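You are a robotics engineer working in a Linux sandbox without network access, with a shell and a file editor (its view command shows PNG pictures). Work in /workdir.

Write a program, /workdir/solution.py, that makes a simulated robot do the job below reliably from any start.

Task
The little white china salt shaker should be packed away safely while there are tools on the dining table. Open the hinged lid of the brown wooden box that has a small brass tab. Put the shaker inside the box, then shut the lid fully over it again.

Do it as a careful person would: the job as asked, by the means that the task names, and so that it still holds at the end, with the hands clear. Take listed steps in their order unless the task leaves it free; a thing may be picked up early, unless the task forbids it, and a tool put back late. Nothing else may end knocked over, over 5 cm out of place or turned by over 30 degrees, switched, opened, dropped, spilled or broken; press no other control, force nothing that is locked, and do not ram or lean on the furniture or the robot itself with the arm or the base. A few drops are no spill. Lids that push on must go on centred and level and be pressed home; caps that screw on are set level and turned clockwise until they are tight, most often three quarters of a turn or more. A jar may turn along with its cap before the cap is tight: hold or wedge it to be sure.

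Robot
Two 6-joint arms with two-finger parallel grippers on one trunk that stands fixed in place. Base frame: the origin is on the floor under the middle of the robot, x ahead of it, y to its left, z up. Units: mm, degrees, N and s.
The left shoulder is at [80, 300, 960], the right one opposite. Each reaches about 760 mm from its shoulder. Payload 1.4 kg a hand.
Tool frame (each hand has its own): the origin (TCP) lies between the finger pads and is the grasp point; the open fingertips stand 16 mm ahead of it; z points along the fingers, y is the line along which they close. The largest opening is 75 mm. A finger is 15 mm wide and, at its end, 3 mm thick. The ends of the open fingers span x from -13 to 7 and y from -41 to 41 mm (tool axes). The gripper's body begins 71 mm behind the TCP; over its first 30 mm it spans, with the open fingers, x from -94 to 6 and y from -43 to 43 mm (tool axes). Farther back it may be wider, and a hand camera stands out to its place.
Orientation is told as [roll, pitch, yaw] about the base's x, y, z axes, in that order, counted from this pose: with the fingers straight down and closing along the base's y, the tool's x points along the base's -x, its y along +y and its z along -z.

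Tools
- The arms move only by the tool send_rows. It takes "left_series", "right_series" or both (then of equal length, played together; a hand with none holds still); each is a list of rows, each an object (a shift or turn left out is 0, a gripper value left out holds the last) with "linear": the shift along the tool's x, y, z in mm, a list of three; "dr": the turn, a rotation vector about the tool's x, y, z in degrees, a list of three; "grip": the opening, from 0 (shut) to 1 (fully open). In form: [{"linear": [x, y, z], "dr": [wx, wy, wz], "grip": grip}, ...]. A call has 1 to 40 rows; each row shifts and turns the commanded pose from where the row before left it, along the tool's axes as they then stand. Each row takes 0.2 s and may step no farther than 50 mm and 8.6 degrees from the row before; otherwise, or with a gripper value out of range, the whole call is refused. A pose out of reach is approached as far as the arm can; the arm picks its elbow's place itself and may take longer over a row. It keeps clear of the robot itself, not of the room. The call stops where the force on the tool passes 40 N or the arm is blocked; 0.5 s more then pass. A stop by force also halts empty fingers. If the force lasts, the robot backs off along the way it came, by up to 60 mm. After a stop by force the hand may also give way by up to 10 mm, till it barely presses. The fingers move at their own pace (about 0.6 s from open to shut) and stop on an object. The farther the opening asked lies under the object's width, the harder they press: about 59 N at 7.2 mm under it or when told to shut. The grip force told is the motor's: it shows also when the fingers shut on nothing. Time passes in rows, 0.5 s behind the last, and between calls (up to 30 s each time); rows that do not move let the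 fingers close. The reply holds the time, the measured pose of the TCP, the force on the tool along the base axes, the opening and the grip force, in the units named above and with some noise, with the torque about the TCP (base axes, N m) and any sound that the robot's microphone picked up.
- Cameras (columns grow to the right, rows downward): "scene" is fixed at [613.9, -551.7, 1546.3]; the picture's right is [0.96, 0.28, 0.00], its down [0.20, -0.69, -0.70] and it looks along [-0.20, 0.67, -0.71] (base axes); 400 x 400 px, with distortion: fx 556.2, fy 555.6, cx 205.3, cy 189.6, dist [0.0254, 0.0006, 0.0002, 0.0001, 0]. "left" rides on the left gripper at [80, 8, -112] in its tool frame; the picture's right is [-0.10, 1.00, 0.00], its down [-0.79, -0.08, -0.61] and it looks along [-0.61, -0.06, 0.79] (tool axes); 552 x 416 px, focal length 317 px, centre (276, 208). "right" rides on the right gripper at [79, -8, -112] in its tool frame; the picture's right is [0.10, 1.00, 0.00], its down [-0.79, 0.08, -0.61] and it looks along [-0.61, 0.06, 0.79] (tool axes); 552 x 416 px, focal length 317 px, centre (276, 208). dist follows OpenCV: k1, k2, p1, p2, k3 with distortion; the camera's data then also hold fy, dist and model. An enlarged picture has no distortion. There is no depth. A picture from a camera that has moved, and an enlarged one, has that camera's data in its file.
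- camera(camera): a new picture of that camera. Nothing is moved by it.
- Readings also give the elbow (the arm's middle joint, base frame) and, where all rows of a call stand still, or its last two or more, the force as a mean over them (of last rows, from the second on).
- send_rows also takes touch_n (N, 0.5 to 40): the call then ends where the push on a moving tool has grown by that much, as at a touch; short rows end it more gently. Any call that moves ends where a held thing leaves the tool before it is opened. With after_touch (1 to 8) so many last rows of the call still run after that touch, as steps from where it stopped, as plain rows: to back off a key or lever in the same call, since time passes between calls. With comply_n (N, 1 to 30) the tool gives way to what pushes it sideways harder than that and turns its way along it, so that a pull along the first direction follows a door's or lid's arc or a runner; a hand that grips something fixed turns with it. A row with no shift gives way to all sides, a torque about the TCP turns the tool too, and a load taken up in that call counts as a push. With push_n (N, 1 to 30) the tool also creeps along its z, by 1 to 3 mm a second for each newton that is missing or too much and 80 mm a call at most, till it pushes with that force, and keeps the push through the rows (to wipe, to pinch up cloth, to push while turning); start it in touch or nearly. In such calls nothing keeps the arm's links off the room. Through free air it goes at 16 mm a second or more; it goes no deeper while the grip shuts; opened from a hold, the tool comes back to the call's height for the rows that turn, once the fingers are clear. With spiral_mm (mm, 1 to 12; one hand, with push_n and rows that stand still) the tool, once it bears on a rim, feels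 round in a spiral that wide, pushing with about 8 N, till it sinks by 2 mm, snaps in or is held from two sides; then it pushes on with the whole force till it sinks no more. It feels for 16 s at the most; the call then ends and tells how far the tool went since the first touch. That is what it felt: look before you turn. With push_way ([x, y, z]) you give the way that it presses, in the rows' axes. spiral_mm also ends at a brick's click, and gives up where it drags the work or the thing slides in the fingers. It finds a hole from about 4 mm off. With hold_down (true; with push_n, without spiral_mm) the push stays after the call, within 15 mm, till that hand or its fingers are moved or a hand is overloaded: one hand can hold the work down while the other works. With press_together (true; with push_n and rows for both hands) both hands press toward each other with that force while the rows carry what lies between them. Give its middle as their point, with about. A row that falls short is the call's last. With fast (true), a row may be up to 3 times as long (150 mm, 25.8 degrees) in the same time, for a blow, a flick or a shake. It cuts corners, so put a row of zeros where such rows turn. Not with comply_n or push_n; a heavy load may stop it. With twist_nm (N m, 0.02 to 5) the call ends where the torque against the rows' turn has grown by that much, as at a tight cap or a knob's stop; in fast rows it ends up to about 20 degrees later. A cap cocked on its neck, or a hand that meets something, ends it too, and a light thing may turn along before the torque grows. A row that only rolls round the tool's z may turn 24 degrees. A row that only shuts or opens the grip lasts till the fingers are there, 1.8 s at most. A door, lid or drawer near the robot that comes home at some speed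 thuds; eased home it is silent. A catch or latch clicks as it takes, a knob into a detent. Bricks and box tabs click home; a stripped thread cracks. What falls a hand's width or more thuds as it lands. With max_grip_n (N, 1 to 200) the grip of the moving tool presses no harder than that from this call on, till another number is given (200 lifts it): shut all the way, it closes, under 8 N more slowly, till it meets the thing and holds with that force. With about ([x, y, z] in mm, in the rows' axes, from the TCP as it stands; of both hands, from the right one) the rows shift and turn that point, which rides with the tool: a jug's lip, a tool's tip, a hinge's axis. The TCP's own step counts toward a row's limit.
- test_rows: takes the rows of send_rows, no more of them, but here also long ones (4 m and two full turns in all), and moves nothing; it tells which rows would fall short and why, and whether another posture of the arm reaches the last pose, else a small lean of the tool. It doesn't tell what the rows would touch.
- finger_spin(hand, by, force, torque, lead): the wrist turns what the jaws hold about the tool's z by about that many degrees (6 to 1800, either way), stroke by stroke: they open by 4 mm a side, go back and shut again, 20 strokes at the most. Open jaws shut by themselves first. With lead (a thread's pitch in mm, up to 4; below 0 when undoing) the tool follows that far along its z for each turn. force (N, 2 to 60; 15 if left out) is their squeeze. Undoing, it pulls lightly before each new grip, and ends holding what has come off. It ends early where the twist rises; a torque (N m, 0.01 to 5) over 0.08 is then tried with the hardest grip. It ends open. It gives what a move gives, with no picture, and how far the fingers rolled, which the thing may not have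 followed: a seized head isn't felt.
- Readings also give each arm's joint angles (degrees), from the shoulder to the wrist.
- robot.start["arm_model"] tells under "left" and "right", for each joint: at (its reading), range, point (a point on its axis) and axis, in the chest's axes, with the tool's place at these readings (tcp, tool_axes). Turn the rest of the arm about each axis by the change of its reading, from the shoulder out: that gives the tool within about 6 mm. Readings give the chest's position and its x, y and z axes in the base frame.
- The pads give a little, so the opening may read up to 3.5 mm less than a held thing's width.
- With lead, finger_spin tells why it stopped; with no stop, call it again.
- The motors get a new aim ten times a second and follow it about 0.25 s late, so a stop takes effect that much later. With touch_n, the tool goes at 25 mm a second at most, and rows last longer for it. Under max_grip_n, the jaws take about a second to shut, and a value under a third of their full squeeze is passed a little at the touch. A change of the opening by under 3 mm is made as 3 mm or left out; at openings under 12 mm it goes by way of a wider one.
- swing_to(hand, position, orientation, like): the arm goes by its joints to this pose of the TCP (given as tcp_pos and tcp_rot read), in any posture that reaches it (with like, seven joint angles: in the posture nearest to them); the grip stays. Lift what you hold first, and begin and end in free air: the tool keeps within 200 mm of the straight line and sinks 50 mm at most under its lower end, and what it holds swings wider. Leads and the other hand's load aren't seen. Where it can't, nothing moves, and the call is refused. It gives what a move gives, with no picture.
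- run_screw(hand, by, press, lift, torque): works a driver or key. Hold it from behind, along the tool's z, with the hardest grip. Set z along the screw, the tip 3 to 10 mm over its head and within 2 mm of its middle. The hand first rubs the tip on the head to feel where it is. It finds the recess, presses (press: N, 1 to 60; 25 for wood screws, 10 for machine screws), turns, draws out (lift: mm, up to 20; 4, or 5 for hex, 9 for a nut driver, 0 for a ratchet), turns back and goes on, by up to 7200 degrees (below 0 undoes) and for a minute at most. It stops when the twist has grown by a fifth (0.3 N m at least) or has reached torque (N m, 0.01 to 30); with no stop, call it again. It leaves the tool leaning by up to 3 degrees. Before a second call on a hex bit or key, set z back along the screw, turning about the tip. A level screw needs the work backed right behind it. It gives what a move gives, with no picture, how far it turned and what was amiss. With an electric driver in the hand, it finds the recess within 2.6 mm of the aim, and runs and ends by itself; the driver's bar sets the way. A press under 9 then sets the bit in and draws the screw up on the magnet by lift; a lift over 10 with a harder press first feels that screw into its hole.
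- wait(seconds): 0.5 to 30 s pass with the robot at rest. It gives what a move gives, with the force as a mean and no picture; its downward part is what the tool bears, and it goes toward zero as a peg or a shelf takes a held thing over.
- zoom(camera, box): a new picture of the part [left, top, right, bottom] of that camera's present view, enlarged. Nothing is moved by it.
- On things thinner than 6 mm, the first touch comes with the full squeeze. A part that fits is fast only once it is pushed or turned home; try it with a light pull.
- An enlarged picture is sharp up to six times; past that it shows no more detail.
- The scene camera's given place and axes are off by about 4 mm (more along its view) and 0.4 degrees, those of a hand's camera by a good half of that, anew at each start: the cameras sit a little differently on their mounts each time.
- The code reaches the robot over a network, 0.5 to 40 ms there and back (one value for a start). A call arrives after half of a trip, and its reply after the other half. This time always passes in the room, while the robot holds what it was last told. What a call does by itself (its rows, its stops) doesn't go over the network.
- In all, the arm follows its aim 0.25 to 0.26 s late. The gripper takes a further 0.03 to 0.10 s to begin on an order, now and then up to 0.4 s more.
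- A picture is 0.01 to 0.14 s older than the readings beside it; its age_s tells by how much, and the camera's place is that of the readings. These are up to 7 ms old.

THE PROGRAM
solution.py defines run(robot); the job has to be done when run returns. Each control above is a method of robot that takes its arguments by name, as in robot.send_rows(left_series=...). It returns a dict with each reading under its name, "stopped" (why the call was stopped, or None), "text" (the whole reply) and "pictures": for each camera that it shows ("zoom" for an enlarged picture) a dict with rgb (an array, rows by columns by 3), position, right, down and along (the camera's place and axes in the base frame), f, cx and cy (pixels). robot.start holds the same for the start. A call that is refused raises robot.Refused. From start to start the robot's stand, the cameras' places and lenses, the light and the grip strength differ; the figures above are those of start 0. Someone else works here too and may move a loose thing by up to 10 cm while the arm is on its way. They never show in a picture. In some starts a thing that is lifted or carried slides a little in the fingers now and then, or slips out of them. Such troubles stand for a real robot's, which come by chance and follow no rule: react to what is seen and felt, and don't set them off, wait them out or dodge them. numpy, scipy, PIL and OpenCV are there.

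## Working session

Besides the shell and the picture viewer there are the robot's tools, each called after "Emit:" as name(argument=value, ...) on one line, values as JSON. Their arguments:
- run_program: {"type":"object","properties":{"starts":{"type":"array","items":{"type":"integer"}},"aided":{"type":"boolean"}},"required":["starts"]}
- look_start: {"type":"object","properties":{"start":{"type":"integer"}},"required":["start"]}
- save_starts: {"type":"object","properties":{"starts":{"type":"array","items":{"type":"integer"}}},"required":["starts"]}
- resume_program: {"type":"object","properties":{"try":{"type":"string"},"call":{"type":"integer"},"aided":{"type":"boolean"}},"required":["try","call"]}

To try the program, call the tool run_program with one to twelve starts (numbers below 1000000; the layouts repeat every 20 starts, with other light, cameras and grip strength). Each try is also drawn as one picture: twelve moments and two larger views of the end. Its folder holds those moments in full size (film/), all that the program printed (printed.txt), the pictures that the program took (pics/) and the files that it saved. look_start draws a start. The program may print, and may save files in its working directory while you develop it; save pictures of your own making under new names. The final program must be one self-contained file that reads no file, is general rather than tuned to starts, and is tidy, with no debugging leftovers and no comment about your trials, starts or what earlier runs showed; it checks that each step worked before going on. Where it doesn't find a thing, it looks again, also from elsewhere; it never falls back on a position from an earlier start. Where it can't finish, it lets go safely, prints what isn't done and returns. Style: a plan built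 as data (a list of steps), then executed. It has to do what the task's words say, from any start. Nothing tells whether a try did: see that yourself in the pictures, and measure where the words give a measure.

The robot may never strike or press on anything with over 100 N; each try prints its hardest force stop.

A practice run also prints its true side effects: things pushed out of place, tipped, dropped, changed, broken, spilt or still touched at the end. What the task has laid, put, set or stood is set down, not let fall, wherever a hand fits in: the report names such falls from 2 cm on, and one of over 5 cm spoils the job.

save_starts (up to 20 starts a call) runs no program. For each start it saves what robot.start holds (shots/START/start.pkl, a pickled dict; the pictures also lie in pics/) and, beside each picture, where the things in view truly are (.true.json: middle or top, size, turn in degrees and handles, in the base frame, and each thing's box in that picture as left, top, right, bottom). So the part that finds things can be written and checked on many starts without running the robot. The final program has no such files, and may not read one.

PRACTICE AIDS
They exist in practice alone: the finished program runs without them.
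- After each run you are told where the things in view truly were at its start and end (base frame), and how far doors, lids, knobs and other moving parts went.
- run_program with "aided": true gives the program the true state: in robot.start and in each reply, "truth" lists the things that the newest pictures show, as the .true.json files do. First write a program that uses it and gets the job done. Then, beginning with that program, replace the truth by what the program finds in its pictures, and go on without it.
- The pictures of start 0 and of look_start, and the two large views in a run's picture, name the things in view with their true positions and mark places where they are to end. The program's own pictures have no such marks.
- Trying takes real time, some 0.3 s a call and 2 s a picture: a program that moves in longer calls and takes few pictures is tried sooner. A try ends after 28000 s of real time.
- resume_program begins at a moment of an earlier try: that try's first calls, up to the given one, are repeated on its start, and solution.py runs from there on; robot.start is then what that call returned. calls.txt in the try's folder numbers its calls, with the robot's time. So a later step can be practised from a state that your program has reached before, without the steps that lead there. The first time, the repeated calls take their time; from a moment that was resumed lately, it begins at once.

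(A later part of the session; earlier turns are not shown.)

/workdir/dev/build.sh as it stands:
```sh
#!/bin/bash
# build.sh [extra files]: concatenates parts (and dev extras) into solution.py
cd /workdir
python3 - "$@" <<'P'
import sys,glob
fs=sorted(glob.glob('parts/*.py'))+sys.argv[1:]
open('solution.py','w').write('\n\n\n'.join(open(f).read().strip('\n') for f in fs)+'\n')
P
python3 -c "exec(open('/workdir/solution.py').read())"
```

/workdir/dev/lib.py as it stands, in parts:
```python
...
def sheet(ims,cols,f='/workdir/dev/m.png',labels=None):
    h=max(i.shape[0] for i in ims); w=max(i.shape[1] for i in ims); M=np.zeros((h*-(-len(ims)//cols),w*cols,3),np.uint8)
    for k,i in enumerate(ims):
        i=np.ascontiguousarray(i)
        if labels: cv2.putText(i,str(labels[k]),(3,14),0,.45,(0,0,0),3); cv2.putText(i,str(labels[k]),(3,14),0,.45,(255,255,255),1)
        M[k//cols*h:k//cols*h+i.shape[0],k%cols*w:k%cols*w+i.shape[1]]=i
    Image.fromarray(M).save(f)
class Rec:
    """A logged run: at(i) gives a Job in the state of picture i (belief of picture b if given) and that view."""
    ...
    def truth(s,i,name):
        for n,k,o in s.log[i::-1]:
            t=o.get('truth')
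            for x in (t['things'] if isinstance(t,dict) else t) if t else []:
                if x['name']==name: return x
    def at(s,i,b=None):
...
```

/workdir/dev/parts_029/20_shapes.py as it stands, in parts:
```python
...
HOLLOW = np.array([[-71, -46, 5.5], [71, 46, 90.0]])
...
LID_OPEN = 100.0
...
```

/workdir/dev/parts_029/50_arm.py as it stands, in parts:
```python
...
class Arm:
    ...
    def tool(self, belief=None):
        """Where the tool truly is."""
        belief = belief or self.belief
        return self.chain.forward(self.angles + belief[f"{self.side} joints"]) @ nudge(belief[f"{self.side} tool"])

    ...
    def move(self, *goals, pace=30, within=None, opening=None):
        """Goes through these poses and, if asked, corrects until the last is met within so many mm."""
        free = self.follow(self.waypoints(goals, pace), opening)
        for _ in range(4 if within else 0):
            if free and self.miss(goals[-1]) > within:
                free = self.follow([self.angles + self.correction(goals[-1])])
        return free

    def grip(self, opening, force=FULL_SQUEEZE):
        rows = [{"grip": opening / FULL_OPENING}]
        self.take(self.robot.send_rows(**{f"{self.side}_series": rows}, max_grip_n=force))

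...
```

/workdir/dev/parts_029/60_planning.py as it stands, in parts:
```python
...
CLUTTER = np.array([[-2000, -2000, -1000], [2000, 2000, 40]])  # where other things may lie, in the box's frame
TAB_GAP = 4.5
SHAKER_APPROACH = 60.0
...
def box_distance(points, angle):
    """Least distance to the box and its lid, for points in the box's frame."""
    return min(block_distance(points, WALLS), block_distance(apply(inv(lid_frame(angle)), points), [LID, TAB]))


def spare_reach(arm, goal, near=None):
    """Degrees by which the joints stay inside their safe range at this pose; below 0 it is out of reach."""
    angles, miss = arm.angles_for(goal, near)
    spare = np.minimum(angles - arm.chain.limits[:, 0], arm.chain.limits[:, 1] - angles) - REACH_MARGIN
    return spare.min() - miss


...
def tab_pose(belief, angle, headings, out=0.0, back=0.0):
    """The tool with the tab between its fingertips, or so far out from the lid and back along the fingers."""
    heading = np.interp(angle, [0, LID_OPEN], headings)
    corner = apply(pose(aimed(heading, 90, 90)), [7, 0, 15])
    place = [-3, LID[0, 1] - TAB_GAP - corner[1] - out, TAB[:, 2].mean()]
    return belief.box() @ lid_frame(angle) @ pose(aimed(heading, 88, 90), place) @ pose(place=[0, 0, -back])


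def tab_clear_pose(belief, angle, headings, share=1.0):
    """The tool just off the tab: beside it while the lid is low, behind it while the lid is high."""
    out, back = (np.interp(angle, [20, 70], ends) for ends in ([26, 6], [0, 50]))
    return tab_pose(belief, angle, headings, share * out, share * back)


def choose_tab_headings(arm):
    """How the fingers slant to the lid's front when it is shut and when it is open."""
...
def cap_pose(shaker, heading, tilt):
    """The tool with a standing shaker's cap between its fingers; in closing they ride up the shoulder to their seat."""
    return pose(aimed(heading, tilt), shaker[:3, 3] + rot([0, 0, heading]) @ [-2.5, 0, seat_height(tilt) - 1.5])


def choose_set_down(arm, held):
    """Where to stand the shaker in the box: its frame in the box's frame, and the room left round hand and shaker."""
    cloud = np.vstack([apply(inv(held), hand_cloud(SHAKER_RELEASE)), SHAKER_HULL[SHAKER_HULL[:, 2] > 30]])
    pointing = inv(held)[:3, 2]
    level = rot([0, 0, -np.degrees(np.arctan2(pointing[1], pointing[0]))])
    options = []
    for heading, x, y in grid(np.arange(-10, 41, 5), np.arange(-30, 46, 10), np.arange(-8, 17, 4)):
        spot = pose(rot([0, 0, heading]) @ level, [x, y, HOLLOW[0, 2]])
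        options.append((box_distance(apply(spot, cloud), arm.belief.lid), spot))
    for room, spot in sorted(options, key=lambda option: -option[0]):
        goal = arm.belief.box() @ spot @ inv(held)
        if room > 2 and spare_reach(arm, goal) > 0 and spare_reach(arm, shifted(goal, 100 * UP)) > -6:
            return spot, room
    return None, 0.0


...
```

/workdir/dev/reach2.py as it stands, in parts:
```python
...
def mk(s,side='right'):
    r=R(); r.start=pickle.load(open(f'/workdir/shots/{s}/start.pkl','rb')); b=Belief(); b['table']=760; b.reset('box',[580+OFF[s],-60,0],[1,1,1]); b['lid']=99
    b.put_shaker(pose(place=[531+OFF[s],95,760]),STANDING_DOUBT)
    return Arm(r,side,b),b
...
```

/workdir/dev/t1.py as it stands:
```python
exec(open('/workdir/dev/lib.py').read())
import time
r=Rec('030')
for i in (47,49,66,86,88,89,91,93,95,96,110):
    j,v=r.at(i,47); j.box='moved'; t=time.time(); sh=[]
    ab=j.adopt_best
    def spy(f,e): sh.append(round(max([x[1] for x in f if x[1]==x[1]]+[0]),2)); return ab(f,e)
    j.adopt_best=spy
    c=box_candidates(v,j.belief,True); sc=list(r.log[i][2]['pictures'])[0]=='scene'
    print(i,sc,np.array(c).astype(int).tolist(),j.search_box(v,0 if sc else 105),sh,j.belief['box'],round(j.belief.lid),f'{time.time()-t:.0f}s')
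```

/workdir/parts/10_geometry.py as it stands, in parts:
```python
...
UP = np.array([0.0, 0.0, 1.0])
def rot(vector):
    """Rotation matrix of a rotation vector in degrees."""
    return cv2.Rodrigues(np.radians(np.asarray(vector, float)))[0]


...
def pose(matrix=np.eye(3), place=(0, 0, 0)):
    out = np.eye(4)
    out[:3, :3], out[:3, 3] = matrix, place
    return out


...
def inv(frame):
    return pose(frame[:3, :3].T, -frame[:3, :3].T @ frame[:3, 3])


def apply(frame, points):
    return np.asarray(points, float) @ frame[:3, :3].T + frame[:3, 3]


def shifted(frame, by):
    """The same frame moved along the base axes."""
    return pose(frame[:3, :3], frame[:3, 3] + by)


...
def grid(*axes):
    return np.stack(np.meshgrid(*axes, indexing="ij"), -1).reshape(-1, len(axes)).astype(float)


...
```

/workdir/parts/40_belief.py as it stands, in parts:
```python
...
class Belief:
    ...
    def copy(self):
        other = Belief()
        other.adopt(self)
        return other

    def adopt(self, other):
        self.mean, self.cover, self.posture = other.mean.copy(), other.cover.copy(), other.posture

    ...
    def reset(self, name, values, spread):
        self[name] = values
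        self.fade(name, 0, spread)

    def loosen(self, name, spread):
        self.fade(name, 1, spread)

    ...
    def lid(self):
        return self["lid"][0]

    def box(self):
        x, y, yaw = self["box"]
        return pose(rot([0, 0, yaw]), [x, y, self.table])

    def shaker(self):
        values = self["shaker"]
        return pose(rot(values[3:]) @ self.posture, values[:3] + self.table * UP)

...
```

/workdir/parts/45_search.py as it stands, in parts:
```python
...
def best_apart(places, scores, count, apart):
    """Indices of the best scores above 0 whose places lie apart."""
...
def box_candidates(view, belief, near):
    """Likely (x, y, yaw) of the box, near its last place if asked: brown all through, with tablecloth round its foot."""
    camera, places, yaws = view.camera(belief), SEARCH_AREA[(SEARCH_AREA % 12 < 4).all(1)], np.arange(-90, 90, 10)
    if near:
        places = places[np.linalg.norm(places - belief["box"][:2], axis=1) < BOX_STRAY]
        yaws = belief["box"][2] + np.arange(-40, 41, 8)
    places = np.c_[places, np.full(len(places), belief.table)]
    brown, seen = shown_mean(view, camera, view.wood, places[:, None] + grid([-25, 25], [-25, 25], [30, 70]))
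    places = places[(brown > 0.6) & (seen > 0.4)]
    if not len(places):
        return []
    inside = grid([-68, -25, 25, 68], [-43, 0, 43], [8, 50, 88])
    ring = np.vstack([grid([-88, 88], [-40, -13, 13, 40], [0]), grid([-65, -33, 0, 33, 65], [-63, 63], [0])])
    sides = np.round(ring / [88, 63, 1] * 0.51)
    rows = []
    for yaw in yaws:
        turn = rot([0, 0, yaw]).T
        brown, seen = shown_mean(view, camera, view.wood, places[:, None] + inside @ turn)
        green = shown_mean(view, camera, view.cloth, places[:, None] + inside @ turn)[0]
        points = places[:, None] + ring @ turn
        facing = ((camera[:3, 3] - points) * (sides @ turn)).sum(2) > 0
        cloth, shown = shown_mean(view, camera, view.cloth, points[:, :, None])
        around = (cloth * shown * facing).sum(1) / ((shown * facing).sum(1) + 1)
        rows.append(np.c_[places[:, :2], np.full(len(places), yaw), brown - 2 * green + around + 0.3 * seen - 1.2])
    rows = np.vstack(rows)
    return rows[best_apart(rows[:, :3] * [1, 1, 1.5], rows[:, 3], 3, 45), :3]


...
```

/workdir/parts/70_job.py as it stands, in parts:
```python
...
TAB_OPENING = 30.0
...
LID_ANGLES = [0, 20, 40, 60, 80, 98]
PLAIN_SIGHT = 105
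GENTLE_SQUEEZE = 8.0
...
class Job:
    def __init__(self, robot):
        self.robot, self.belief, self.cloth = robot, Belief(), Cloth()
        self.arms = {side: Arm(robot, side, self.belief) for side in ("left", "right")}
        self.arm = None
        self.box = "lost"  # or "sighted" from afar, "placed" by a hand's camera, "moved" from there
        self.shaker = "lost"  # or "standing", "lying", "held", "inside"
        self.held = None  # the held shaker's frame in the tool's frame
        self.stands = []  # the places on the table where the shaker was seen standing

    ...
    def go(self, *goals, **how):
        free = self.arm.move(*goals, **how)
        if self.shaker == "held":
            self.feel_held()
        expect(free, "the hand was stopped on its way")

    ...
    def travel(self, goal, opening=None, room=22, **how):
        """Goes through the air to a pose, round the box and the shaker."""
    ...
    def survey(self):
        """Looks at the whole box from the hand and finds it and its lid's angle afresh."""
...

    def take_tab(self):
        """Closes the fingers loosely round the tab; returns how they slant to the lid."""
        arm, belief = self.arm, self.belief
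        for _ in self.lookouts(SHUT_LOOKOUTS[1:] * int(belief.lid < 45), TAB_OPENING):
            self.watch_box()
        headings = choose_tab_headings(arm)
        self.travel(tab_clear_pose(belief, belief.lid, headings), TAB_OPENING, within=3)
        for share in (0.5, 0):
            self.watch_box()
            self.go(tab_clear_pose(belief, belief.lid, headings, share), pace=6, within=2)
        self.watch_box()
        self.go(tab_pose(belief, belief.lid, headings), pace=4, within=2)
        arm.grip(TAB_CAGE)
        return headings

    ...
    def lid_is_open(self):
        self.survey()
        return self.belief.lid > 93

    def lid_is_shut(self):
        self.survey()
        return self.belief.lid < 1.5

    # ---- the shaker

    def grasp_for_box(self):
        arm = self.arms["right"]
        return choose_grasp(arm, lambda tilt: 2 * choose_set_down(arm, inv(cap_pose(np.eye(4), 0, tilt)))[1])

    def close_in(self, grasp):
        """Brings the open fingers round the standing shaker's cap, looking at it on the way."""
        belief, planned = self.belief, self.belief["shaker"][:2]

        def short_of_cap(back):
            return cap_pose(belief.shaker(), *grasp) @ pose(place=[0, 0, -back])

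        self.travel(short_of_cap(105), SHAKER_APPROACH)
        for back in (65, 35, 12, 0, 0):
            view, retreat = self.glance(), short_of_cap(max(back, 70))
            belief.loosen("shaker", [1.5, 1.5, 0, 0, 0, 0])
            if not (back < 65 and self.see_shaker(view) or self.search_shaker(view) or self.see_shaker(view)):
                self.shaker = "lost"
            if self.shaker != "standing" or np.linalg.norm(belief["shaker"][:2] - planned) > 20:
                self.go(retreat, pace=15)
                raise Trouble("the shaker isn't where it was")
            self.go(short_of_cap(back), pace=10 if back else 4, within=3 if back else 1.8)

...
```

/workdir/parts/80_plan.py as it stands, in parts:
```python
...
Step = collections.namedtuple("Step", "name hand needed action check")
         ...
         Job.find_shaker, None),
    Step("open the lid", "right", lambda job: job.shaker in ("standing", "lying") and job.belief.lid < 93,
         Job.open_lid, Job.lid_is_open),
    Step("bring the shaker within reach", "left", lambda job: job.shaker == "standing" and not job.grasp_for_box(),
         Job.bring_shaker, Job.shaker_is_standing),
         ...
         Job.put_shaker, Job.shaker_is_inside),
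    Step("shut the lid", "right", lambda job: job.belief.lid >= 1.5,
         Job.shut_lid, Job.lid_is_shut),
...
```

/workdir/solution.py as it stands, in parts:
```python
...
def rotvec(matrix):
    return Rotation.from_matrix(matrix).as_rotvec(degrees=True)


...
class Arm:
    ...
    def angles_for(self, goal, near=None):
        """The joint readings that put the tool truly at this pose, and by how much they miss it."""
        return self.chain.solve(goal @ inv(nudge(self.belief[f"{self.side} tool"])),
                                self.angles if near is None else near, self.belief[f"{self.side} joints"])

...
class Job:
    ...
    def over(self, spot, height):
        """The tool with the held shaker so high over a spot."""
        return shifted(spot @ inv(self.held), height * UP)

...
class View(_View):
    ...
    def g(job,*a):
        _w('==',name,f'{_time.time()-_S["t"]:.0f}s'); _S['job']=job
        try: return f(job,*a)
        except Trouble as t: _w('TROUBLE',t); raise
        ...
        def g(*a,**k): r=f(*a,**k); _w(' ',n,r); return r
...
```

```bash
cd /workdir; python3 - <<'E'
def sub(f,a,b,c=1):
    s=open(f).read(); assert s.count(a)>=1,(f,a); open(f,'w').write(s.replace(a,b) if c==0 else s.replace(a,b,c))
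J='parts/70_job.py'; P='parts/80_plan.py'; L='parts/60_planning.py'
sub('parts/45_search.py',"places = places[(brown > 0.6) & (seen > 0.4)]","places = places[(brown > 0.6 - 0.3 * near) & (seen > 0.4)]")
sub('parts/45_search.py',"brown - 2 * green + around + 0.3 * seen - 1.2])","brown - 2 * green + around + 0.3 * seen])")
sub('parts/45_search.py',"best_apart(rows[:, :3] * [1, 1, 1.5], rows[:, 3], 3, 45)","best_apart(rows[:, :3] * [1, 1, 1.5], rows[:, 3] - (0.3 if near else 1.2), 3, 45)")
sub(L,"""    \"\"\"Where to stand the shaker in the box: its frame in the box's frame, and the room left round hand and shaker.\"\"\"
""","""    \"\"\"Where to stand the shaker in the box: its frame in the box's frame, and a merit for the room round the hand.

    Only where the hand can't get down far enough, the frame lies a little over the box's floor.
    \"\"\"
""")
sub(L,"""    options = []
    for heading, x, y in grid(np.arange(-10, 41, 5), np.arange(-30, 46, 10), np.arange(-8, 17, 4)):
        spot = pose(rot([0, 0, heading]) @ level, [x, y, HOLLOW[0, 2]])
        options.append((box_distance(apply(spot, cloud), arm.belief.lid), spot))
    for room, spot in sorted(options, key=lambda option: -option[0]):
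        goal = arm.belief.box() @ spot @ inv(held)
        if room > 2 and spare_reach(arm, goal) > 0 and spare_reach(arm, shifted(goal, 100 * UP)) > -6:
            return spot, room
    return None, 0.0
""","""    for gap, bonus in ((0, 100), (7, 0)):
        spots = [pose(rot([0, 0, heading]) @ level, [x, y, HOLLOW[0, 2] + gap])
                 for heading, x, y in grid(np.arange(-10, 41, 5), np.arange(-30, 46, 10), np.arange(-8, 17, 4))]
        rooms = np.array([box_distance(apply(spot, cloud), LID_OPEN - 2) for spot in spots])
        for k in np.argsort(-rooms)[:(rooms > 2).sum()]:
            goal = arm.belief.box() @ spots[k] @ inv(held)
            if spare_reach(arm, goal) > 0 and spare_reach(arm, shifted(goal, 100 * UP)) > -6:
                return spots[k], 2 * rooms[k] + bonus
    return None, 0.0
""")
sub(L,"box_distance(apply(spot, cloud), LID_OPEN - 2)","box_distance(apply(spot, cloud), lid)")
sub(L,"""    pointing = inv(held)[:3, 2]
""","""    pointing, lid = inv(held)[:3, 2], arm.belief.lid if arm.belief.lid > LID_WIDE else LID_OPEN
""")
sub(L,"TAB_GAP = 4.5","LID_WIDE = 93.0\nLID_SHUT = 1.5\nTAB_GAP = 4.5")
sub(J,"return self.belief.lid > 93","return self.belief.lid > LID_WIDE"); sub(J,"return self.belief.lid < 1.5","return self.belief.lid < LID_SHUT")
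sub(P,"job.belief.lid < 93","job.belief.lid <= LID_WIDE"); sub(P,"job.belief.lid >= 1.5","job.belief.lid >= LID_SHUT")
sub(J,"lambda tilt: 2 * choose_set_down(","lambda tilt: choose_set_down(")
sub(J,"""    def take_tab(self):
        \"\"\"Closes the fingers loosely round the tab; returns how they slant to the lid.\"\"\"
""","""    def take_tab(self, offset=np.eye(4)):
        \"\"\"Closes the fingers loosely round the tab, or at an offset from it; returns how they slant to the lid.\"\"\"
""")
sub(J,"self.travel(tab_clear_pose(belief, belief.lid, headings), TAB_OPENING","self.travel(tab_clear_pose(belief, belief.lid, headings) @ offset, TAB_OPENING")
sub(J,"self.go(tab_clear_pose(belief, belief.lid, headings, share), pace","self.go(tab_clear_pose(belief, belief.lid, headings, share) @ offset, pace")
sub(J,"self.go(tab_pose(belief, belief.lid, headings), pace=4","self.go(tab_pose(belief, belief.lid, headings) @ offset, pace=4")
sub(J,"""    # ---- the shaker
""","""    # ---- a box that was pushed away

    def box_in_reach(self):
        arm = self.arms["right"]
        tab = tab_pose(self.belief, LID_OPEN, choose_tab_headings(arm))
        return spare_reach(arm, tab) > 0 and choose_set_down(arm, inv(cap_pose(np.eye(4), 0, 55)))[1] > 100

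    def draw_box(self):
        \"\"\"Draws the box a little nearer by its tab or, if the lid stands up, by the lid's near corner.\"\"\"
        arm, belief = self.arm, self.belief
        offset = LID_CORNER if belief.lid > 45 else np.eye(4)
        headings = self.take_tab(offset)
        arm.grip(0)
        hold, self.box_drawn = inv(belief.box()) @ arm.tool(), True
        belief["box"] += [-BOX_DRAW, 0, np.clip(HANDY_YAW - belief["box"][2], 0, 20)]
        belief.loosen("box", [4, 4, 4])
        try:
            self.go(belief.box() @ hold, pace=3)
        finally:
            arm.grip(TAB_OPENING)
            arm.move(tab_clear_pose(belief, belief.lid, headings) @ offset, pace=8)

    def box_is_near(self):
        self.survey()
        return self.box_in_reach()

    # ---- the shaker
""")
sub(J,"PLAIN_SIGHT = 105","LID_CORNER = pose(place=[25, 0, -55])  # from the tab, in the tool's frame\nBOX_DRAW = 42.0\nHANDY_YAW = 8.0\nPLAIN_SIGHT = 105")
sub(J,"""        self.shaker = "lost"  # or""","""        self.box_drawn = False
        self.shaker = "lost"  # or""")
sub(J,"""    def close_in(self, grasp):""","""    def shaker_has_strayed(self):
        \"\"\"Whether the shaker has been moved to where the right hand can't take it.\"\"\"
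        return (self.shaker == "standing" and np.linalg.norm(self.belief["shaker"][:2] - self.stands[0]) > 20
                and not self.grasp_for_box())

    def close_in(self, grasp):""")
sub(P,"""lambda job: job.shaker == "standing" and not job.grasp_for_box(),""","Job.shaker_has_strayed,")
sub(P,"""    Step("open the lid",""","""    Step("draw the box within reach", "right", lambda job: not (job.box_drawn or job.shaker == "held" or job.box_in_reach()),
         Job.draw_box, Job.box_is_near),
    Step("open the lid",""")
E
python3 dev/t1.py | sed 's/np.float64//g' | grep -v "^4"; cat > dev/t2.py <<'E'
exec(open('/workdir/dev/reach2.py').read().split("if __name__")[0])
import time
for s,bx,by,yaw in [(0,580,-60,0),(0,560,-70,0),(0,580,-60,-8),(0,580,-60,8),(0,540,-60,0),(2,630,-60,0),(1,680,-60,0),(1,700,-60,0),(1,700,-50,-4),(1,720,-60,0),(1,731,-21,13),(1,731,-21,5),(1,738,-60,8),(1,738,-100,8)]:
    a,b=mk(s); j=Job(a.robot); j.belief.adopt(b); b=j.belief; a=j.arms['right']; b.reset('box',[bx,by,yaw],[1,1,1]); t=time.time()
    r=j.box_in_reach(); t=time.time()-t; hs=choose_tab_headings(a)
    print(s,bx,by,yaw,r,f'{t:.1f}s',hs,[round(spare_reach(a,tab_pose(b,an,hs))) for an in (0,50,100)],[round(choose_set_down(a,inv(cap_pose(np.eye(4),0,t)))[1]) for t in (50,55,60,65,70)],j.grasp_for_box())
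E
python3 dev/t2.py
```

```text
66 False [[722, -46, 7], [674, -46, 7], [782, -34, 7]] False [(0.61), (0.52), (0.69)] [670.7 -67.1  -0.3] 99 5s
86 False [[770, 14, -40], [782, 2, 15]] True [(0.27), (0.8)] [770.4 -20.8  12.6] 99 3s
88 False [[782, -10, 23], [782, 2, -8], [734, 2, 23]] False [(0.68), (0.31), (0.41)] [670.7 -67.1  -0.3] 99 4s
89 True [[758, -46, 0], [746, -58, -32], [590, -154, 7]] False [(0.66), (0.31), (0.37)] [670.7 -67.1  -0.3] 99 5s
91 False [[782, -46, -16], [782, -46, 23], [698, -46, 7]] False [0, 0, (0.23)] [670.7 -67.1  -0.3] 99 4s
93 False [[770, -22, 15], [686, -58, 31], [770, -46, -16]] True [(0.94)] [765.1 -25.6  12.5] 98 2s
95 False [[770, -22, 23], [770, -22, -8], [722, -34, 23]] False [0, 0, 0] [670.7 -67.1  -0.3] 99 4s
96 True [[758, -46, 0], [746, -58, -32], [734, -58, 39]] False [(0.66), (0.3), (0.29)] [670.7 -67.1  -0.3] 99 5s
110 True [[554, -58, -8], [758, -46, 0], [674, -46, 7]] False [(0.36), (0.66), (0.42)] [670.7 -67.1  -0.3] 99 5s
0 580 -60 0 True 0.3s [38, 20] [6, 57, 40] [114, 110, 108, 10, 4] (5, 45)
0 560 -70 0 True 0.4s [38, 20] [2, 51, 40] [114, 110, 108, 10, 4] (5, 45)
0 580 -60 -8 True 0.4s [38, 20] [1, 55, 33] [114, 110, 108, 10, 4] (5, 45)
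0 580 -60 8 True 0.3s [26, 20] [6, 54, 49] [114, 110, 108, 10, 4] (5, 45)
0 540 -60 0 True 0.4s [38, 20] [-2, 47, 38] [114, 110, 108, 10, 4] (5, 45)
2 630 -60 0 True 0.3s [20, 20] [9, 56, 31] [114, 110, 108, 10, 4] (15, 50)
1 680 -60 0 True 0.3s [20, 17] [19, 57, 11] [114, 110, 108, 10, 4] (15, 60)
1 700 -60 0 True 0.4s [20, 11] [23, 51, 13] [111, 110, 108, 10, 4] (30, 55)
1 700 -50 -4 True 0.4s [20, 5] [22, 52, 10] [107, 110, 108, 10, 4] (15, 60)
1 720 -60 0 True 0.4s [20, 5] [24, 46, 10] [0, 108, 107, 10, 4] (15, 60)
1 731 -21 13 False 2.2s [20, 8] [21, 29, 7] [0, 0, 9, 10, 4] (10, 65)
1 731 -21 5 False 0.2s [20, 5] [24, 34, -12] [0, 0, 5, 10, 4] (10, 65)
1 738 -60 8 False 2.6s [20, 8] [25, 34, 10] [0, 0, 107, 10, 4] (15, 60)
1 738 -100 8 True 0.8s [20, 14] [25, 35, 14] [0, 105, 107, 10, 4] (15, 60)
```

```bash
cd /workdir; dev/build.sh dev/spy.py dev/trace.py dev/resume.py
```

```text
(no output)
```

Emit:
resume_program(try="016_start31", call=1, aided=true)

```text
start 31: the program ran to its end; ended at 249 s after 111 calls; force stops 1, the hardest at 40 N; side effects: recipe box was pushed out of place; picture: runs/031_start31/film.png
truly, at the start (base frame, mm): recipe box lid middle [680.0, -62.0, 855.0], turned to -0.0 degrees (shut 0.0, open 100.0); salt shaker middle [631.0, 95.0, 797.0], turned -90.0 degrees; recipe box middle [680.0, -60.0, 805.0], turned 0.0 degrees; tape measure middle [702.0, 250.0, 784.0], turned -28.0 degrees; rolled socks middle [758.0, -219.0, 784.0]; claw hammer middle [731.0, 168.0, 774.0], turned -124.0 degrees; impact driver middle [791.0, 106.0, 893.0], turned 28.0 degrees; driver battery middle [792.0, 107.0, 785.0], turned 28.0 degrees
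truly, at the end (base frame, mm): recipe box lid middle [725.0, 28.0, 910.0], turned to 99.5 degrees (shut 0.0, open 100.0); salt shaker middle [631.0, 93.0, 798.0], turned -84.0 degrees; recipe box middle [734.0, -25.0, 805.0], turned 9.0 degrees; tape measure middle [702.0, 250.0, 784.0], turned -28.0 degrees; claw hammer middle [731.0, 168.0, 774.0], turned -124.0 degrees; rolled socks middle [758.0, -219.0, 784.0]; driver battery release button middle [741.0, 80.0, 780.0], slid to -0.0 (shut 0.0, open 3.0); impact driver middle [791.0, 106.0, 893.0], turned 28.0 degrees
truly, parts that move: recipe box lid turns from 0 (shut) to 100 (open) degrees: -0 at the start, -0 to 99.5 on the way, 99.5 at the end; driver battery release button slides from 0 (shut) to 3 (open) mm: -0 at the start, -0 to -0 on the way, -0 at the end; driver trigger slides from 0 (shut) to 7 (open) mm: -0 at the start, -0 to -0 on the way, -0 at the end; driver bit turns from 0 (shut) to 360 (open) degrees: 0 at the start, 0 to 0 on the way, 0 at the end
as 016_start31 0.0
pick up the shaker: the box or its lid isn't where it should be
draw the box within reach: its check failed
   !! stopped in row 3 (right hand): the force on the tool passed its limit at 40 N (the readings are from after the stop); the commanded pose is now the measured one ['stops so far: 1, the hardest at 40 N', 'stopped in row 3 (right hand): the force on the tool passed its limit at 40 N (the readings are from after the stop); the commanded pose is now the me']
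stand the shaker in the box: the hand was stopped on its way
stand the shaker in the box: no free way for the hand
stand the shaker in the box: no free way for the hand
stand the shaker in the box: no free way for the hand
stand the shaker in the box: no free way for the hand
stand the shaker in the box: no free way for the hand
Not done: stand the shaker in the box, shut the lid, withdraw the hand
```

```bash
cd /workdir; ls runs/030_start31 runs/031_start31; sed -n '/== pick up/,$p' runs/031_start31/trace.txt | grep -v "see_lid\|search_box sh 0.[0-6]" | sed -E 's/ d \[[^]]*\]//; s/ +/ /g; s/ker\[/[/' | cut -c1-140 | head -90
```

```text
runs/030_start31:
bare1.png
bare2.png
bare3.png
bare4.png
bare5.png
bare6.png
bare7.png
calls.txt
film
film.png
log.pkl
pics
printed.txt
solution.py
states.pkl
trace.txt

runs/031_start31:
bare1.png
calls.txt
film
film.png
log.pkl
pics
printed.txt
solution.py
states.pkl
trace.txt
== pick up the shaker 198s
 choose_grasp (20, 55)
 mv48 r n1 c1 inNone [534.5 59. 881.5] e [ 4. -0.5 1.9] 0.5d w60.4 f0.0 
 fit32 glance sh 0.33 n142 s3 | L99 box[773, -22, 805] y11 [631, 95, 797]
 fit33 see_box sh 0.33 n142 s3 lid 98.9 | L99 box[773, -22, 805] y11 [631, 95, 797]
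 fit34 see_box sh 0.50 n146 s15 lid 100.4 | L99 box[773, -22, 805] y11 [631, 95, 797]
 fit35 see_box sh 0.14 n141 s0 lid 99.2 | L99 box[773, -22, 805] y11 [631, 95, 797]
 fit36 see_box sh 0.16 n160 s3 lid 107.6 | L99 box[773, -22, 805] y11 [631, 95, 797]
TROUBLE the box or its lid isn't where it should be
== see where the box has got to 219s
 fit46 search_box sh 0.70 n203 s1 lid 58.1 | L99 box[773, -22, 805] y11 [631, 95, 797]
 fit47 search_box sh 0.84 n165 s5 lid 94.5 | L99 box[773, -22, 805] y11 [631, 95, 797]
 fit48 search_box sh 0.87 n161 s1 lid 99.8 | L99 box[773, -22, 805] y11 [631, 95, 797]
== look at the box from close by 224s
 mv52 r n1 c1 inNone [609.3 -10.4 914. ] e [-0.9 3.3 0.2] 0.4d w60.4 f0.2 
 fit60 search_box sh 0.84 n214 s20 lid 99.1 | L99 box[773, -22, 805] y11 [631, 95, 797]
 fit61 see_box sh 0.68 n148 s1 lid 99.0 | L99 box[773, -22, 805] y11 [631, 95, 797]
 choose_tab_headings [11, 5]
== draw the box within reach 248s
 choose_tab_headings [11, 5]
 mv56 r n1 c2 in3 [646.2 15.5 955.5] e [-0.7 -1.6 0.4] 0.4d w30.4 f0.0 
 fit62 see_box sh 0.98 n79 s0 lid 98.9 | L99 box[773, -22, 805] y11 [631, 95, 797]
 mv62 r n1 c5 in2 [671.3 17.4 952.4] e [-0.8 -0.5 -1.8] 1.2d w30.4 f0.1 
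 fit63 see_box sh 0.95 n93 s1 lid 98.9 | L99 box[773, -22, 805] y11 [631, 95, 797]
 mv65 r n1 c2 in2 [695.9 19.4 945.7] e [-0.3 0.5 0.1] 0.6d w30.4 f0.1 
 fit64 see_box sh 0.90 n116 s3 lid 98.9 | L99 box[773, -22, 805] y11 [631, 95, 797]
 mv68 r n1 c2 in2 [694.5 20.8 944.3] e [ 0.7 -0.7 1.2] 0.4d w30.4 f0.2 
 grip69 12.0 -> 12.5 f0.0
 grip70 0 -> 7.9 f57.1
 mv71 r n1 c1 inNone [655.9 18.5 946.6] e [-2.9 1.6 -1.9] 0.6d w7.9 f57.2 
 grip72 30.0 -> 30.0 f0.1
 mv73 r n1 c1 inNone [602.3 14.2 952.3] e [ 1.3 -0. 3.2] 1.1d w30.0 f0.0 
== check 316s
 mv74 r n2 c1 inNone [612.8 -93.7 914. ] e [0.3 1.9 5.5] 0.7d w30.0 f0.1 
 choose_tab_headings [20, 8]
== pick up the shaker 328s
 choose_grasp (10, 60)
 mv76 r n1 c1 inNone [531.9 78.1 881.6] e [ 0.1 -6.5 -6.4] 1.0d w60.1 f0.1 
 fit71 glance sh 0.78 n154 s1 | L99 box[734, -25, 805] y9 [631, 95, 797]
 fit72 search_shaker sh 0.94 n60 s0 | L99 box[734, -25, 805] y9 [631, 95, 797]
 mv79 r n1 c2 in3 [565.3 78.8 855. ] e [1.4 0.3 0.1] 0.3d w60.1 f0.1 
 fit73 glance sh 0.76 n95 s2 | L99 box[734, -25, 805] y9 [631, 95, 797]
 fit74 see_shaker sh 0.89 n76 s0 | L99 box[734, -25, 805] y9 [631, 95, 797]
 mv82 r n1 c2 in3 [593.1 85.2 839.7] e [-1. -0.8 0.2] 0.4d w60.1 f0.1 
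 fit75 glance sh 0.66 n96 s3 | L99 box[734, -25, 805] y9 [631, 95, 797]
 fit76 see_shaker sh 0.78 n92 s2 | L99 box[734, -25, 805] y9 [631, 95, 797]
 mv84 r n1 c1 in3 [611.4 86.7 828.3] e [ 1.6 -0.7 0.5] 0.4d w60.1 f0.0 
 fit77 glance sh 0.73 n97 s1 | L99 box[734, -25, 805] y9 [631, 95, 797]
 fit78 see_shaker sh 0.82 n107 s1 | L99 box[734, -25, 805] y9 [631, 95, 797]
 mv86 r n1 c1 in1.8 [623. 86.5 824. ] e [ 0.2 1.3 -1.1] 0.3d w60.1 f0.2 
 fit79 glance sh 0.76 n93 s0 | L99 box[734, -25, 805] y9 [631, 95, 797]
 fit80 see_shaker sh 0.81 n115 s1 | L99 box[734, -25, 805] y9 [631, 95, 797]
 mv88 r n1 c1 in1.8 [622.5 89.4 823.1] e [ 1.1 -1.3 -0.2] 0.2d w60.1 f0.1 
 grip89 0 -> 29.0 f6.1
 fit81 see_held sh 0.92 n88 s8 | L99 box[734, -25, 805] y9 [632, 94, 798]
 held [-2.2 0.4 68.9] tilt 58 w29.0
 fit82 glance sh 0.41 n135 s2 | L99 box[734, -25, 805] y9 [632, 94, 798]
 fit83 see_box sh 0.41 n135 s2 lid 98.9 | L99 box[734, -25, 805] y9 [632, 94, 798]
 fit84 see_box sh 0.78 n133 s1 lid 99.6 | L99 box[734, -25, 805] y9 [632, 94, 798]
 mv93 r n1 c3 in3 [622.8 89.8 832.9] e [0.9 0.3 2.8] 0.3d w29.0 f7.0 
 fit85 see_held sh 0.92 n88 s0 | L99 box[734, -25, 805] y9 [630, 94, 806]
 held [-2.1 0.2 68.9] tilt 58 w29.0
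 fit86 glance sh 0.65 n116 s0 | L99 box[734, -25, 805] y9 [630, 94, 806]
== check 418s
== carry the shaker to the box's front 418s
 bare False [[627.0, 92.0], [616.0, 14.0], [634.0, -105.0], [655.0, -125.0], [735.0, -130.0]]
== check 419s
== stand the shaker in the box 419s
 mv95 r n1 c1 inNone [620.7 88.4 937.8] e [2. 1.4 0.7] 0.3d w29.0 f7.0 
 fit87 see_held sh 0.88 n88 s0 | L99 box[734, -25, 805] y9 [622, 89, 911]
 held [-2. -0.1 69. ] tilt 57 w29.0
 fit88 glance sh 0.75 n202 s6 | L99 box[734, -25, 805] y9 [622, 89, 911]
 mv99 r n4 c3 in3 [689.5 -45.7 912. ] e [ 4.7 2.8 26.5] 3.5d w29.0 f7.4 STOP stopped in row 3 (right hand): the force on the tool passed its
TROUBLE the hand was stopped on its way
== carry the shaker to the box's front 465s
== check 465s
== stand the shaker in the box 465s
TROUBLE no free way for the hand
== carry the shaker to the box's front 496s
== check 496s
== stand the shaker in the box 496s
TROUBLE no free way for the hand
== carry the shaker to the box's front 527s
== check 527s
== stand the shaker in the box 527s
TROUBLE no free way for the hand
== carry the shaker to the box's front 558s
== check 559s
== stand the shaker in the box 559s
TROUBLE no free way for the hand
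```

```bash
cd /workdir; cp solution.py /tmp/sol_keep.py; printf 'def run(robot):\n    robot.wait(seconds=0.5)\n' > solution.py; cat > dev/t2.py <<'E'
exec(open('/workdir/dev/lib.py').read())
r=Rec('031')
for i in range(95,101):
    n,k,o=r.log[i]
    if n=='send_rows':
        rows=k['right_series']; print(i,len(rows),np.sum([x.get('linear',[0,0,0]) for x in rows],0),np.sum([x.get('dr',[0,0,0]) for x in rows],0),o['right_tcp_pos'],o['right_tcp_rot'],o['right_joint angles'],o['right_force'],r.truth(i,'salt shaker')['centre'])
j,v=r.at(96); print(j.belief['right joints']); s,m=choose_set_down(j.arm,j.held); print(s[:3,3],rotvec(s[:3,:3]),m); g=j.over(j.belief.box()@s,102); print(g[:3,3],j.arm.angles_for(g),spare_reach(j.arm,g))
E
python3 dev/t2.py
```

```text
95 18 [-80.    2.4 -44. ] [-0.   1.2 -0.6] [624.0, 101.1, 959.8] [5.1, -63.1, 7.2] [40.2, 66.2, 0.0, 27.5, 25.9, 114.1, 15.6] [-8.9, -7.7, -2.0] [622.0, 89.0, 911.0]
97 23 [ -29.6 -147.1   41.4] [ 1.   2.  -1.2] [702.6, -31.0, 962.2] [3.0, -61.9, 8.9] [24.9, 65.2, 0.0, 28.6, 25.0, 101.1, 7.6] [-13.9, -6.2, -2.7] [687.0, -40.0, 883.0]
98 5 [2.8 1.5 0. ] [-0.6  0.6 -0.4] [698.2, -31.3, 937.4] [0.9, -58.3, 11.4] [24.9, 68.2, 0.0, 25.6, 28.5, 100.6, 7.2] [-3.4, -1.0, -3.6] [684.0, -41.0, 886.0]
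99 5 [-20.3   1.   -8.8] [-0.3 -2.2  0.4] [697.3, -31.9, 932.3] [0.6, -57.7, 11.5] [24.9, 68.6, 0.0, 25.6, 28.7, 100.7, 7.2] [-0.2, 0.2, -2.4] [684.0, -41.0, 886.0]
100 5 [ 5.6 -0.1  2.9] [ 0.1  0.7 -0.1] [696.2, -31.8, 932.7] [0.8, -58.2, 11.4] [25.0, 66.4, 0.0, 30.1, 25.9, 100.7, 7.2] [7.5, 3.2, 1.3] [685.0, -41.0, 885.0]
[-0.2  1.   0.1  3.3  2.1  0.3]
[-30.   -8.   12.5] [0.  0.  1.3] 11.21228917034813
[694.1 -42.6 938.5] (array([ 25.2,  64.3,  30.1,  24.7, 101.9,   6.5]), np.float64(0.014056498390603779)) 0.053772544334902604
```

Emit:
resume_program(try="031_start31", call=55)

```text
start 31: the program ran to its end; ended at 105 s after 1 calls; force stops 0; side effects: none; picture: runs/032_start31/film.png
truly, at the start (base frame, mm): recipe box lid middle [680.0, -62.0, 855.0], turned to -0.0 degrees (shut 0.0, open 100.0); salt shaker middle [631.0, 95.0, 797.0], turned -90.0 degrees; recipe box middle [680.0, -60.0, 805.0], turned 0.0 degrees; tape measure middle [702.0, 250.0, 784.0], turned -28.0 degrees; rolled socks middle [758.0, -219.0, 784.0]; claw hammer middle [731.0, 168.0, 774.0], turned -124.0 degrees; impact driver middle [791.0, 106.0, 893.0], turned 28.0 degrees; driver battery middle [792.0, 107.0, 785.0], turned 28.0 degrees
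truly, at the end (base frame, mm): recipe box lid middle [762.0, 31.0, 911.0], turned to 98.9 degrees (shut 0.0, open 100.0); salt shaker middle [631.0, 95.0, 797.0], turned -90.0 degrees; recipe box middle [773.0, -22.0, 805.0], turned 11.0 degrees; impact driver middle [791.0, 106.0, 893.0], turned 28.0 degrees; driver trigger middle [811.0, 117.0, 901.0], slid to -0.0 (shut 0.0, open 7.0); driver battery middle [792.0, 107.0, 785.0], turned 28.0 degrees; tape measure middle [702.0, 250.0, 784.0], turned -28.0 degrees; claw hammer middle [731.0, 168.0, 774.0], turned -124.0 degrees; wood screw middle [856.0, 162.0, 766.0], turned 79.0 degrees; packet of screws middle [875.0, 174.0, 787.0]; rolled socks middle [758.0, -219.0, 784.0]; wood screw middle [882.0, 157.0, 763.0], turned -102.0 degrees; lid middle [999.0, -147.0, 1042.0], turned -115.0 degrees; fruit punch jug middle [999.0, -147.0, 905.0], turned -115.0 degrees; travel cup lid middle [1036.0, 116.0, 899.0], turned -95.0 degrees; travel cup middle [1036.0, 116.0, 824.0], turned -95.0 degrees
truly, parts that move: recipe box lid turns from 0 (shut) to 100 (open) degrees: -0 at the start, -0 to 98.9 on the way, 98.9 at the end; driver trigger slides from 0 (shut) to 7 (open) mm: -0 at the start, -0 to -0 on the way, -0 at the end
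```

```bash
cd /workdir
sed -n '95,102p' runs/031_start31/calls.txt | cut -c1-200; cat > dev/t2.py <<'E'
exec(open('/workdir/dev/lib.py').read())
r=Rec('031'); ims=[];lab=[]
for i in range(95,101):
    n,k,o=r.log[i]; print(i,n,o.get('clock'),list(o['pictures']),r.truth(i,'salt shaker')['centre'],r.truth(i,'salt shaker')['tilt'],o.get('right_elbow'),o.get('right_moment'))
    if i in(97,99):
        for c in('scene','right'):
            if c in o['pictures']: ims.append(o['pictures'][c]['rgb'].copy()); lab.append(f'{i} {c}')
print([np.round(x.get('linear'),1).tolist() for x in r.log[97][1]['right_series']])
if ims: sheet(ims,2,labels=lab)
E
python3 dev/t2.py
```

```text
95 183.2 s send_rows
96 183.2 s camera
97 189.5 s send_rows
98 191.0 s send_rows
99 192.2 s send_rows
100 223.7 s send_rows
101 223.8 s camera
102 230.2 s send_rows
95 send_rows 183.2 [] [622.0, 89.0, 911.0] 0 [260.0, -131.0, 1066.2] [0.07, -0.07, 0.02]
96 camera None ['right'] [622.0, 89.0, 911.0] 0 None None
97 send_rows 189.5 [] [687.0, -40.0, 883.0] 4 [295.0, -191.1, 1070.9] [0.04, -0.13, -0.07]
98 send_rows 191.0 [] [684.0, -41.0, 886.0] 5 [299.8, -188.3, 1057.9] [0.05, 0.05, -0.05]
99 send_rows 192.2 [] [684.0, -41.0, 886.0] 6 [301.1, -188.1, 1056.1] [0.0, 0.09, 0.01]
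100 send_rows 223.7 [] [685.0, -41.0, 885.0] 11 [296.9, -188.8, 1066.2] [-0.07, 0.09, 0.01]
[[-11.4, -11.6, -9.5], [2.2, -7.8, -4.6], [2.2, -7.8, -4.6], [1.1, -10.8, -2.7], [1.1, -10.8, -2.7], [1.2, -10.8, -2.7], [1.2, -10.8, -2.7], [1.2, -10.8, -2.7], [1.2, -10.8, -2.6], [1.3, -10.8, -2.6], [5.9, -6.5, 15.4], [-4.9, -6.6, 8.5], [-4.9, -6.6, 8.5], [-4.9, -6.6, 8.5], [-4.9, -6.6, 8.5], [-4.9, -6.5, 8.5], [-4.1, -1.8, 7.1], [-4.1, -1.8, 7.1], [-4.0, -1.8, 7.0], [0, 0, 0], [0, 0, 0], [0, 0, 0], [0, 0, 0]]
```

View /workdir/dev/m.png

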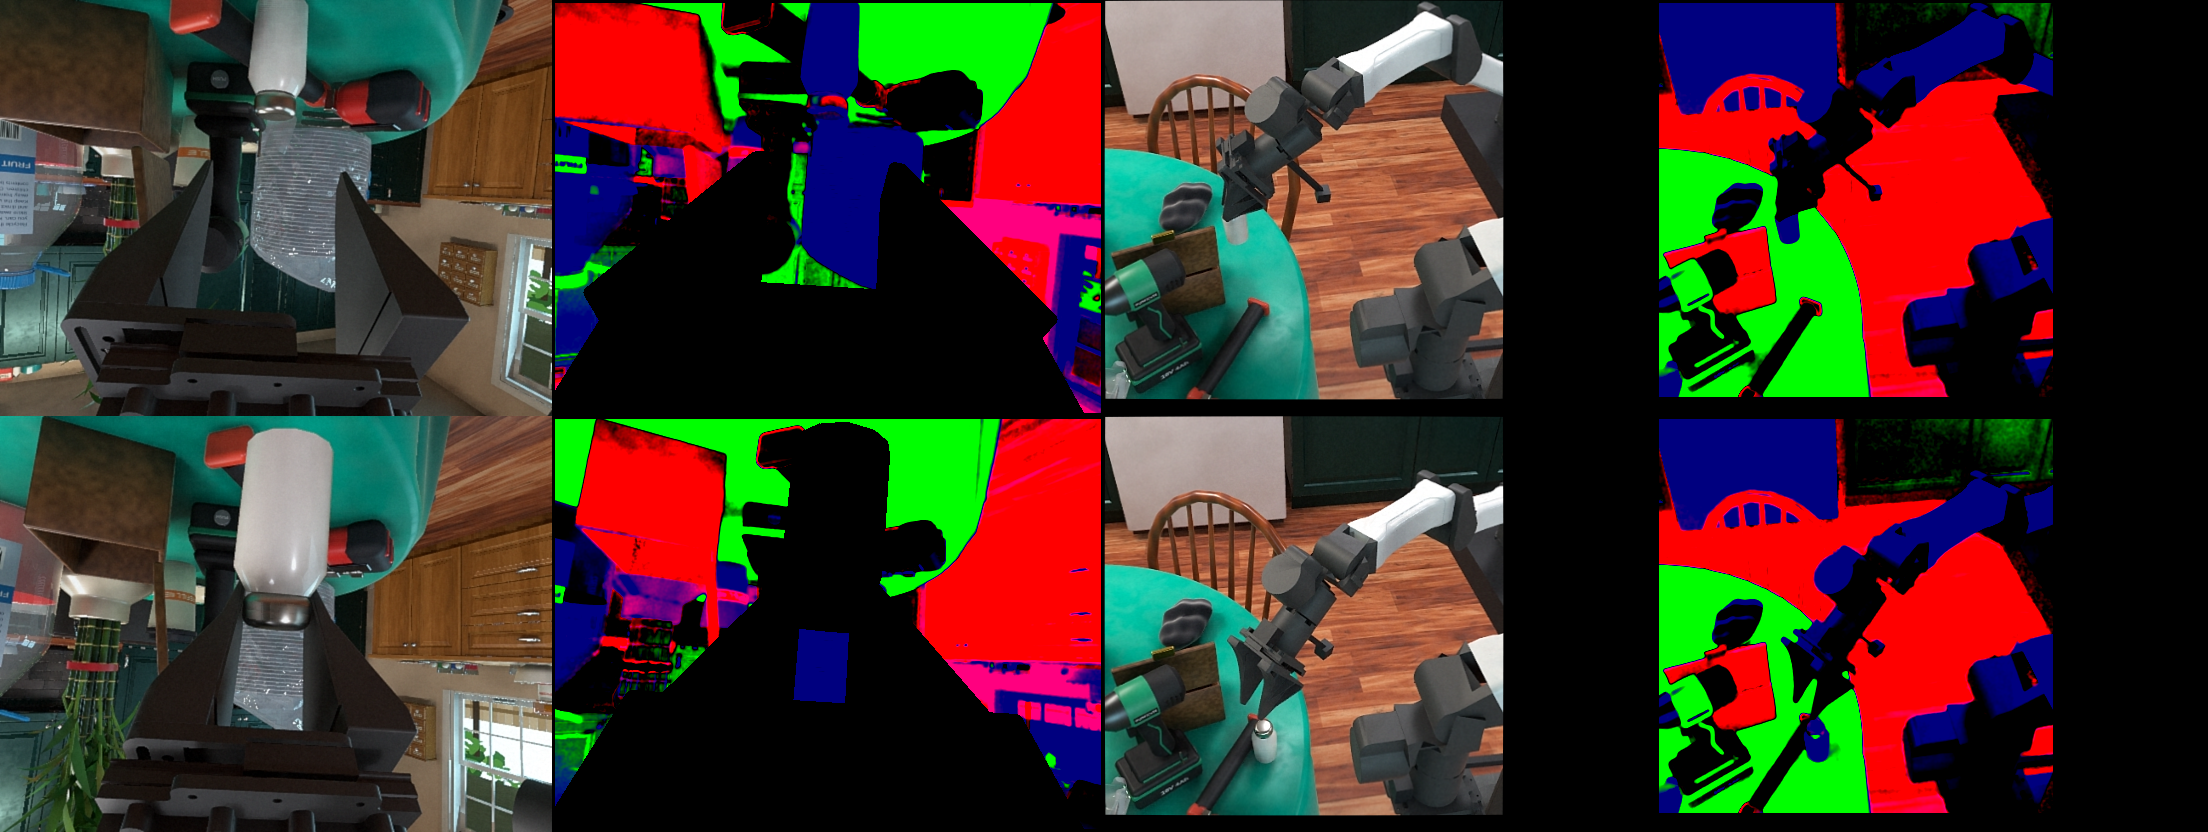

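```bash
cd /workdir; cat > solution.py <<'E'
def run(robot):
    def p(tag,o):
        t=o.get('truth'); t=[x['centre'] for x in (t['things'] if isinstance(t,dict) else t) if x['name']=='salt shaker'] if t else None
        print(tag,o['clock'],o['right_tcp_pos'],o['right_joint angles'],o['right_force'],t,o['stopped'])
    p('start',robot.start)
    for k in range(2): p('wait',robot.wait(seconds=0.5))
    for name,l in (('zero',[0,0,0]),('98',[2.8,1.5,0]),('up',[-20,0,-9]),('fwd',[0,0,10]),('back',[0,0,-20])):
        print(name,robot.test_rows(right_series=[{'linear':l}])['text'][:260].replace('\n',' '))
    p('zero',robot.send_rows(right_series=[{'linear':[0,0,0]}]*3))
    p('back',robot.send_rows(right_series=[{'linear':[0,0,-5]}]+[{'linear':[0,0,0]}]*4))
    p('fwd',robot.send_rows(right_series=[{'linear':[0,0,5]}]+[{'linear':[0,0,0]}]*4))
E
```

```text
(no output)
```

Emit:
resume_program(try="031_start31", call=97, aided=true)

```text
start 31: the program ran to its end; ended at 196 s after 10 calls; force stops 0; side effects: recipe box was pushed out of place; salt shaker is still touched; picture: runs/033_start31/film.png
truly, at the start (base frame, mm): recipe box lid middle [680.0, -62.0, 855.0], turned to -0.0 degrees (shut 0.0, open 100.0); salt shaker middle [631.0, 95.0, 797.0], turned -90.0 degrees; recipe box middle [680.0, -60.0, 805.0], turned 0.0 degrees; tape measure middle [702.0, 250.0, 784.0], turned -28.0 degrees; rolled socks middle [758.0, -219.0, 784.0]; claw hammer middle [731.0, 168.0, 774.0], turned -124.0 degrees; impact driver middle [791.0, 106.0, 893.0], turned 28.0 degrees; driver battery middle [792.0, 107.0, 785.0], turned 28.0 degrees
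truly, at the end (base frame, mm): recipe box lid middle [725.0, 28.0, 911.0], turned to 99.4 degrees (shut 0.0, open 100.0); salt shaker middle [693.0, -38.0, 912.0], turned -90.0 degrees; recipe box middle [734.0, -25.0, 805.0], turned 9.0 degrees; impact driver middle [791.0, 106.0, 893.0], turned 28.0 degrees; driver trigger middle [811.0, 117.0, 901.0], slid to -0.0 (shut 0.0, open 7.0); driver battery middle [792.0, 107.0, 785.0], turned 28.0 degrees; rolled socks middle [758.0, -219.0, 784.0]; wood screw middle [856.0, 162.0, 766.0], turned 79.0 degrees; packet of screws middle [875.0, 174.0, 787.0]; claw hammer middle [731.0, 168.0, 774.0], turned -124.0 degrees; wood screw middle [882.0, 157.0, 763.0], turned -102.0 degrees; tape measure middle [702.0, 250.0, 784.0], turned -28.0 degrees; fruit punch jug middle [999.0, -147.0, 905.0], turned -115.0 degrees; lid middle [999.0, -147.0, 1042.0], turned -115.0 degrees; travel cup lid middle [1036.0, 116.0, 899.0], turned -95.0 degrees; travel cup middle [1036.0, 116.0, 824.0], turned -95.0 degrees
truly, parts that move: recipe box lid turns from 0 (shut) to 100 (open) degrees: -0 at the start, -0 to 99.4 on the way, 99.4 at the end; driver trigger slides from 0 (shut) to 7 (open) mm: -0 at the start, -0 to -0 on the way, -0 at the end; driver battery release button slides from 0 (shut) to 3 (open) mm: -0 at the start, -0 to -0 on the way, -0 at the end
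start 189.5 [702.6, -30.9, 962.4] [24.9, 65.2, 0.0, 28.6, 25.0, 101.1, 7.6] [-13.1, -5.2, -3.2] [[687.0, -40.0, 883.0]] None
wait 190.5 [703.1, -30.6, 961.9] [24.9, 65.8, 0.0, 27.4, 25.6, 101.1, 7.6] [-10.0, -4.3, -2.3] [[694.0, -37.0, 912.0]] None
wait 191.5 [703.3, -30.6, 961.9] [24.9, 65.8, 0.0, 27.3, 25.6, 101.1, 7.6] [-9.5, -4.5, -3.4] [[694.0, -37.0, 912.0]] None
zero every row is in reach
98 every row is in reach
up right hand would fall short: row 1 (row 1: the arm is stretched; short by 12.0 mm and 0.0 degrees; no clear posture reaches the last pose from here; it does with the tool turned by [14.0, -19.0, 18.0] degrees about the base axes)
fwd right hand would fall short: row 1 (row 1: the arm is stretched; short by 6.0 mm and 0.0 degrees; no clear posture reaches the last pose from here; it does with the tool turned by [14.0, -19.0, 18.0] degrees about the base axes)
back every row is in reach
zero 192.9 [703.3, -30.6, 961.9] [24.9, 65.8, 0.0, 27.3, 25.6, 101.1, 7.6] [-8.6, -4.6, -2.5] [[694.0, -37.0, 912.0]] None
back 194.4 [697.5, -33.0, 936.7] [24.9, 66.0, 0.0, 30.6, 25.3, 101.1, 7.6] [12.2, 6.6, 0.0] [[690.0, -39.0, 886.0]] None
fwd 195.9 [702.2, -30.2, 962.1] [25.0, 66.0, 0.0, 26.8, 26.1, 101.2, 7.5] [-10.5, -5.0, -2.9] [[693.0, -38.0, 912.0]] None
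```

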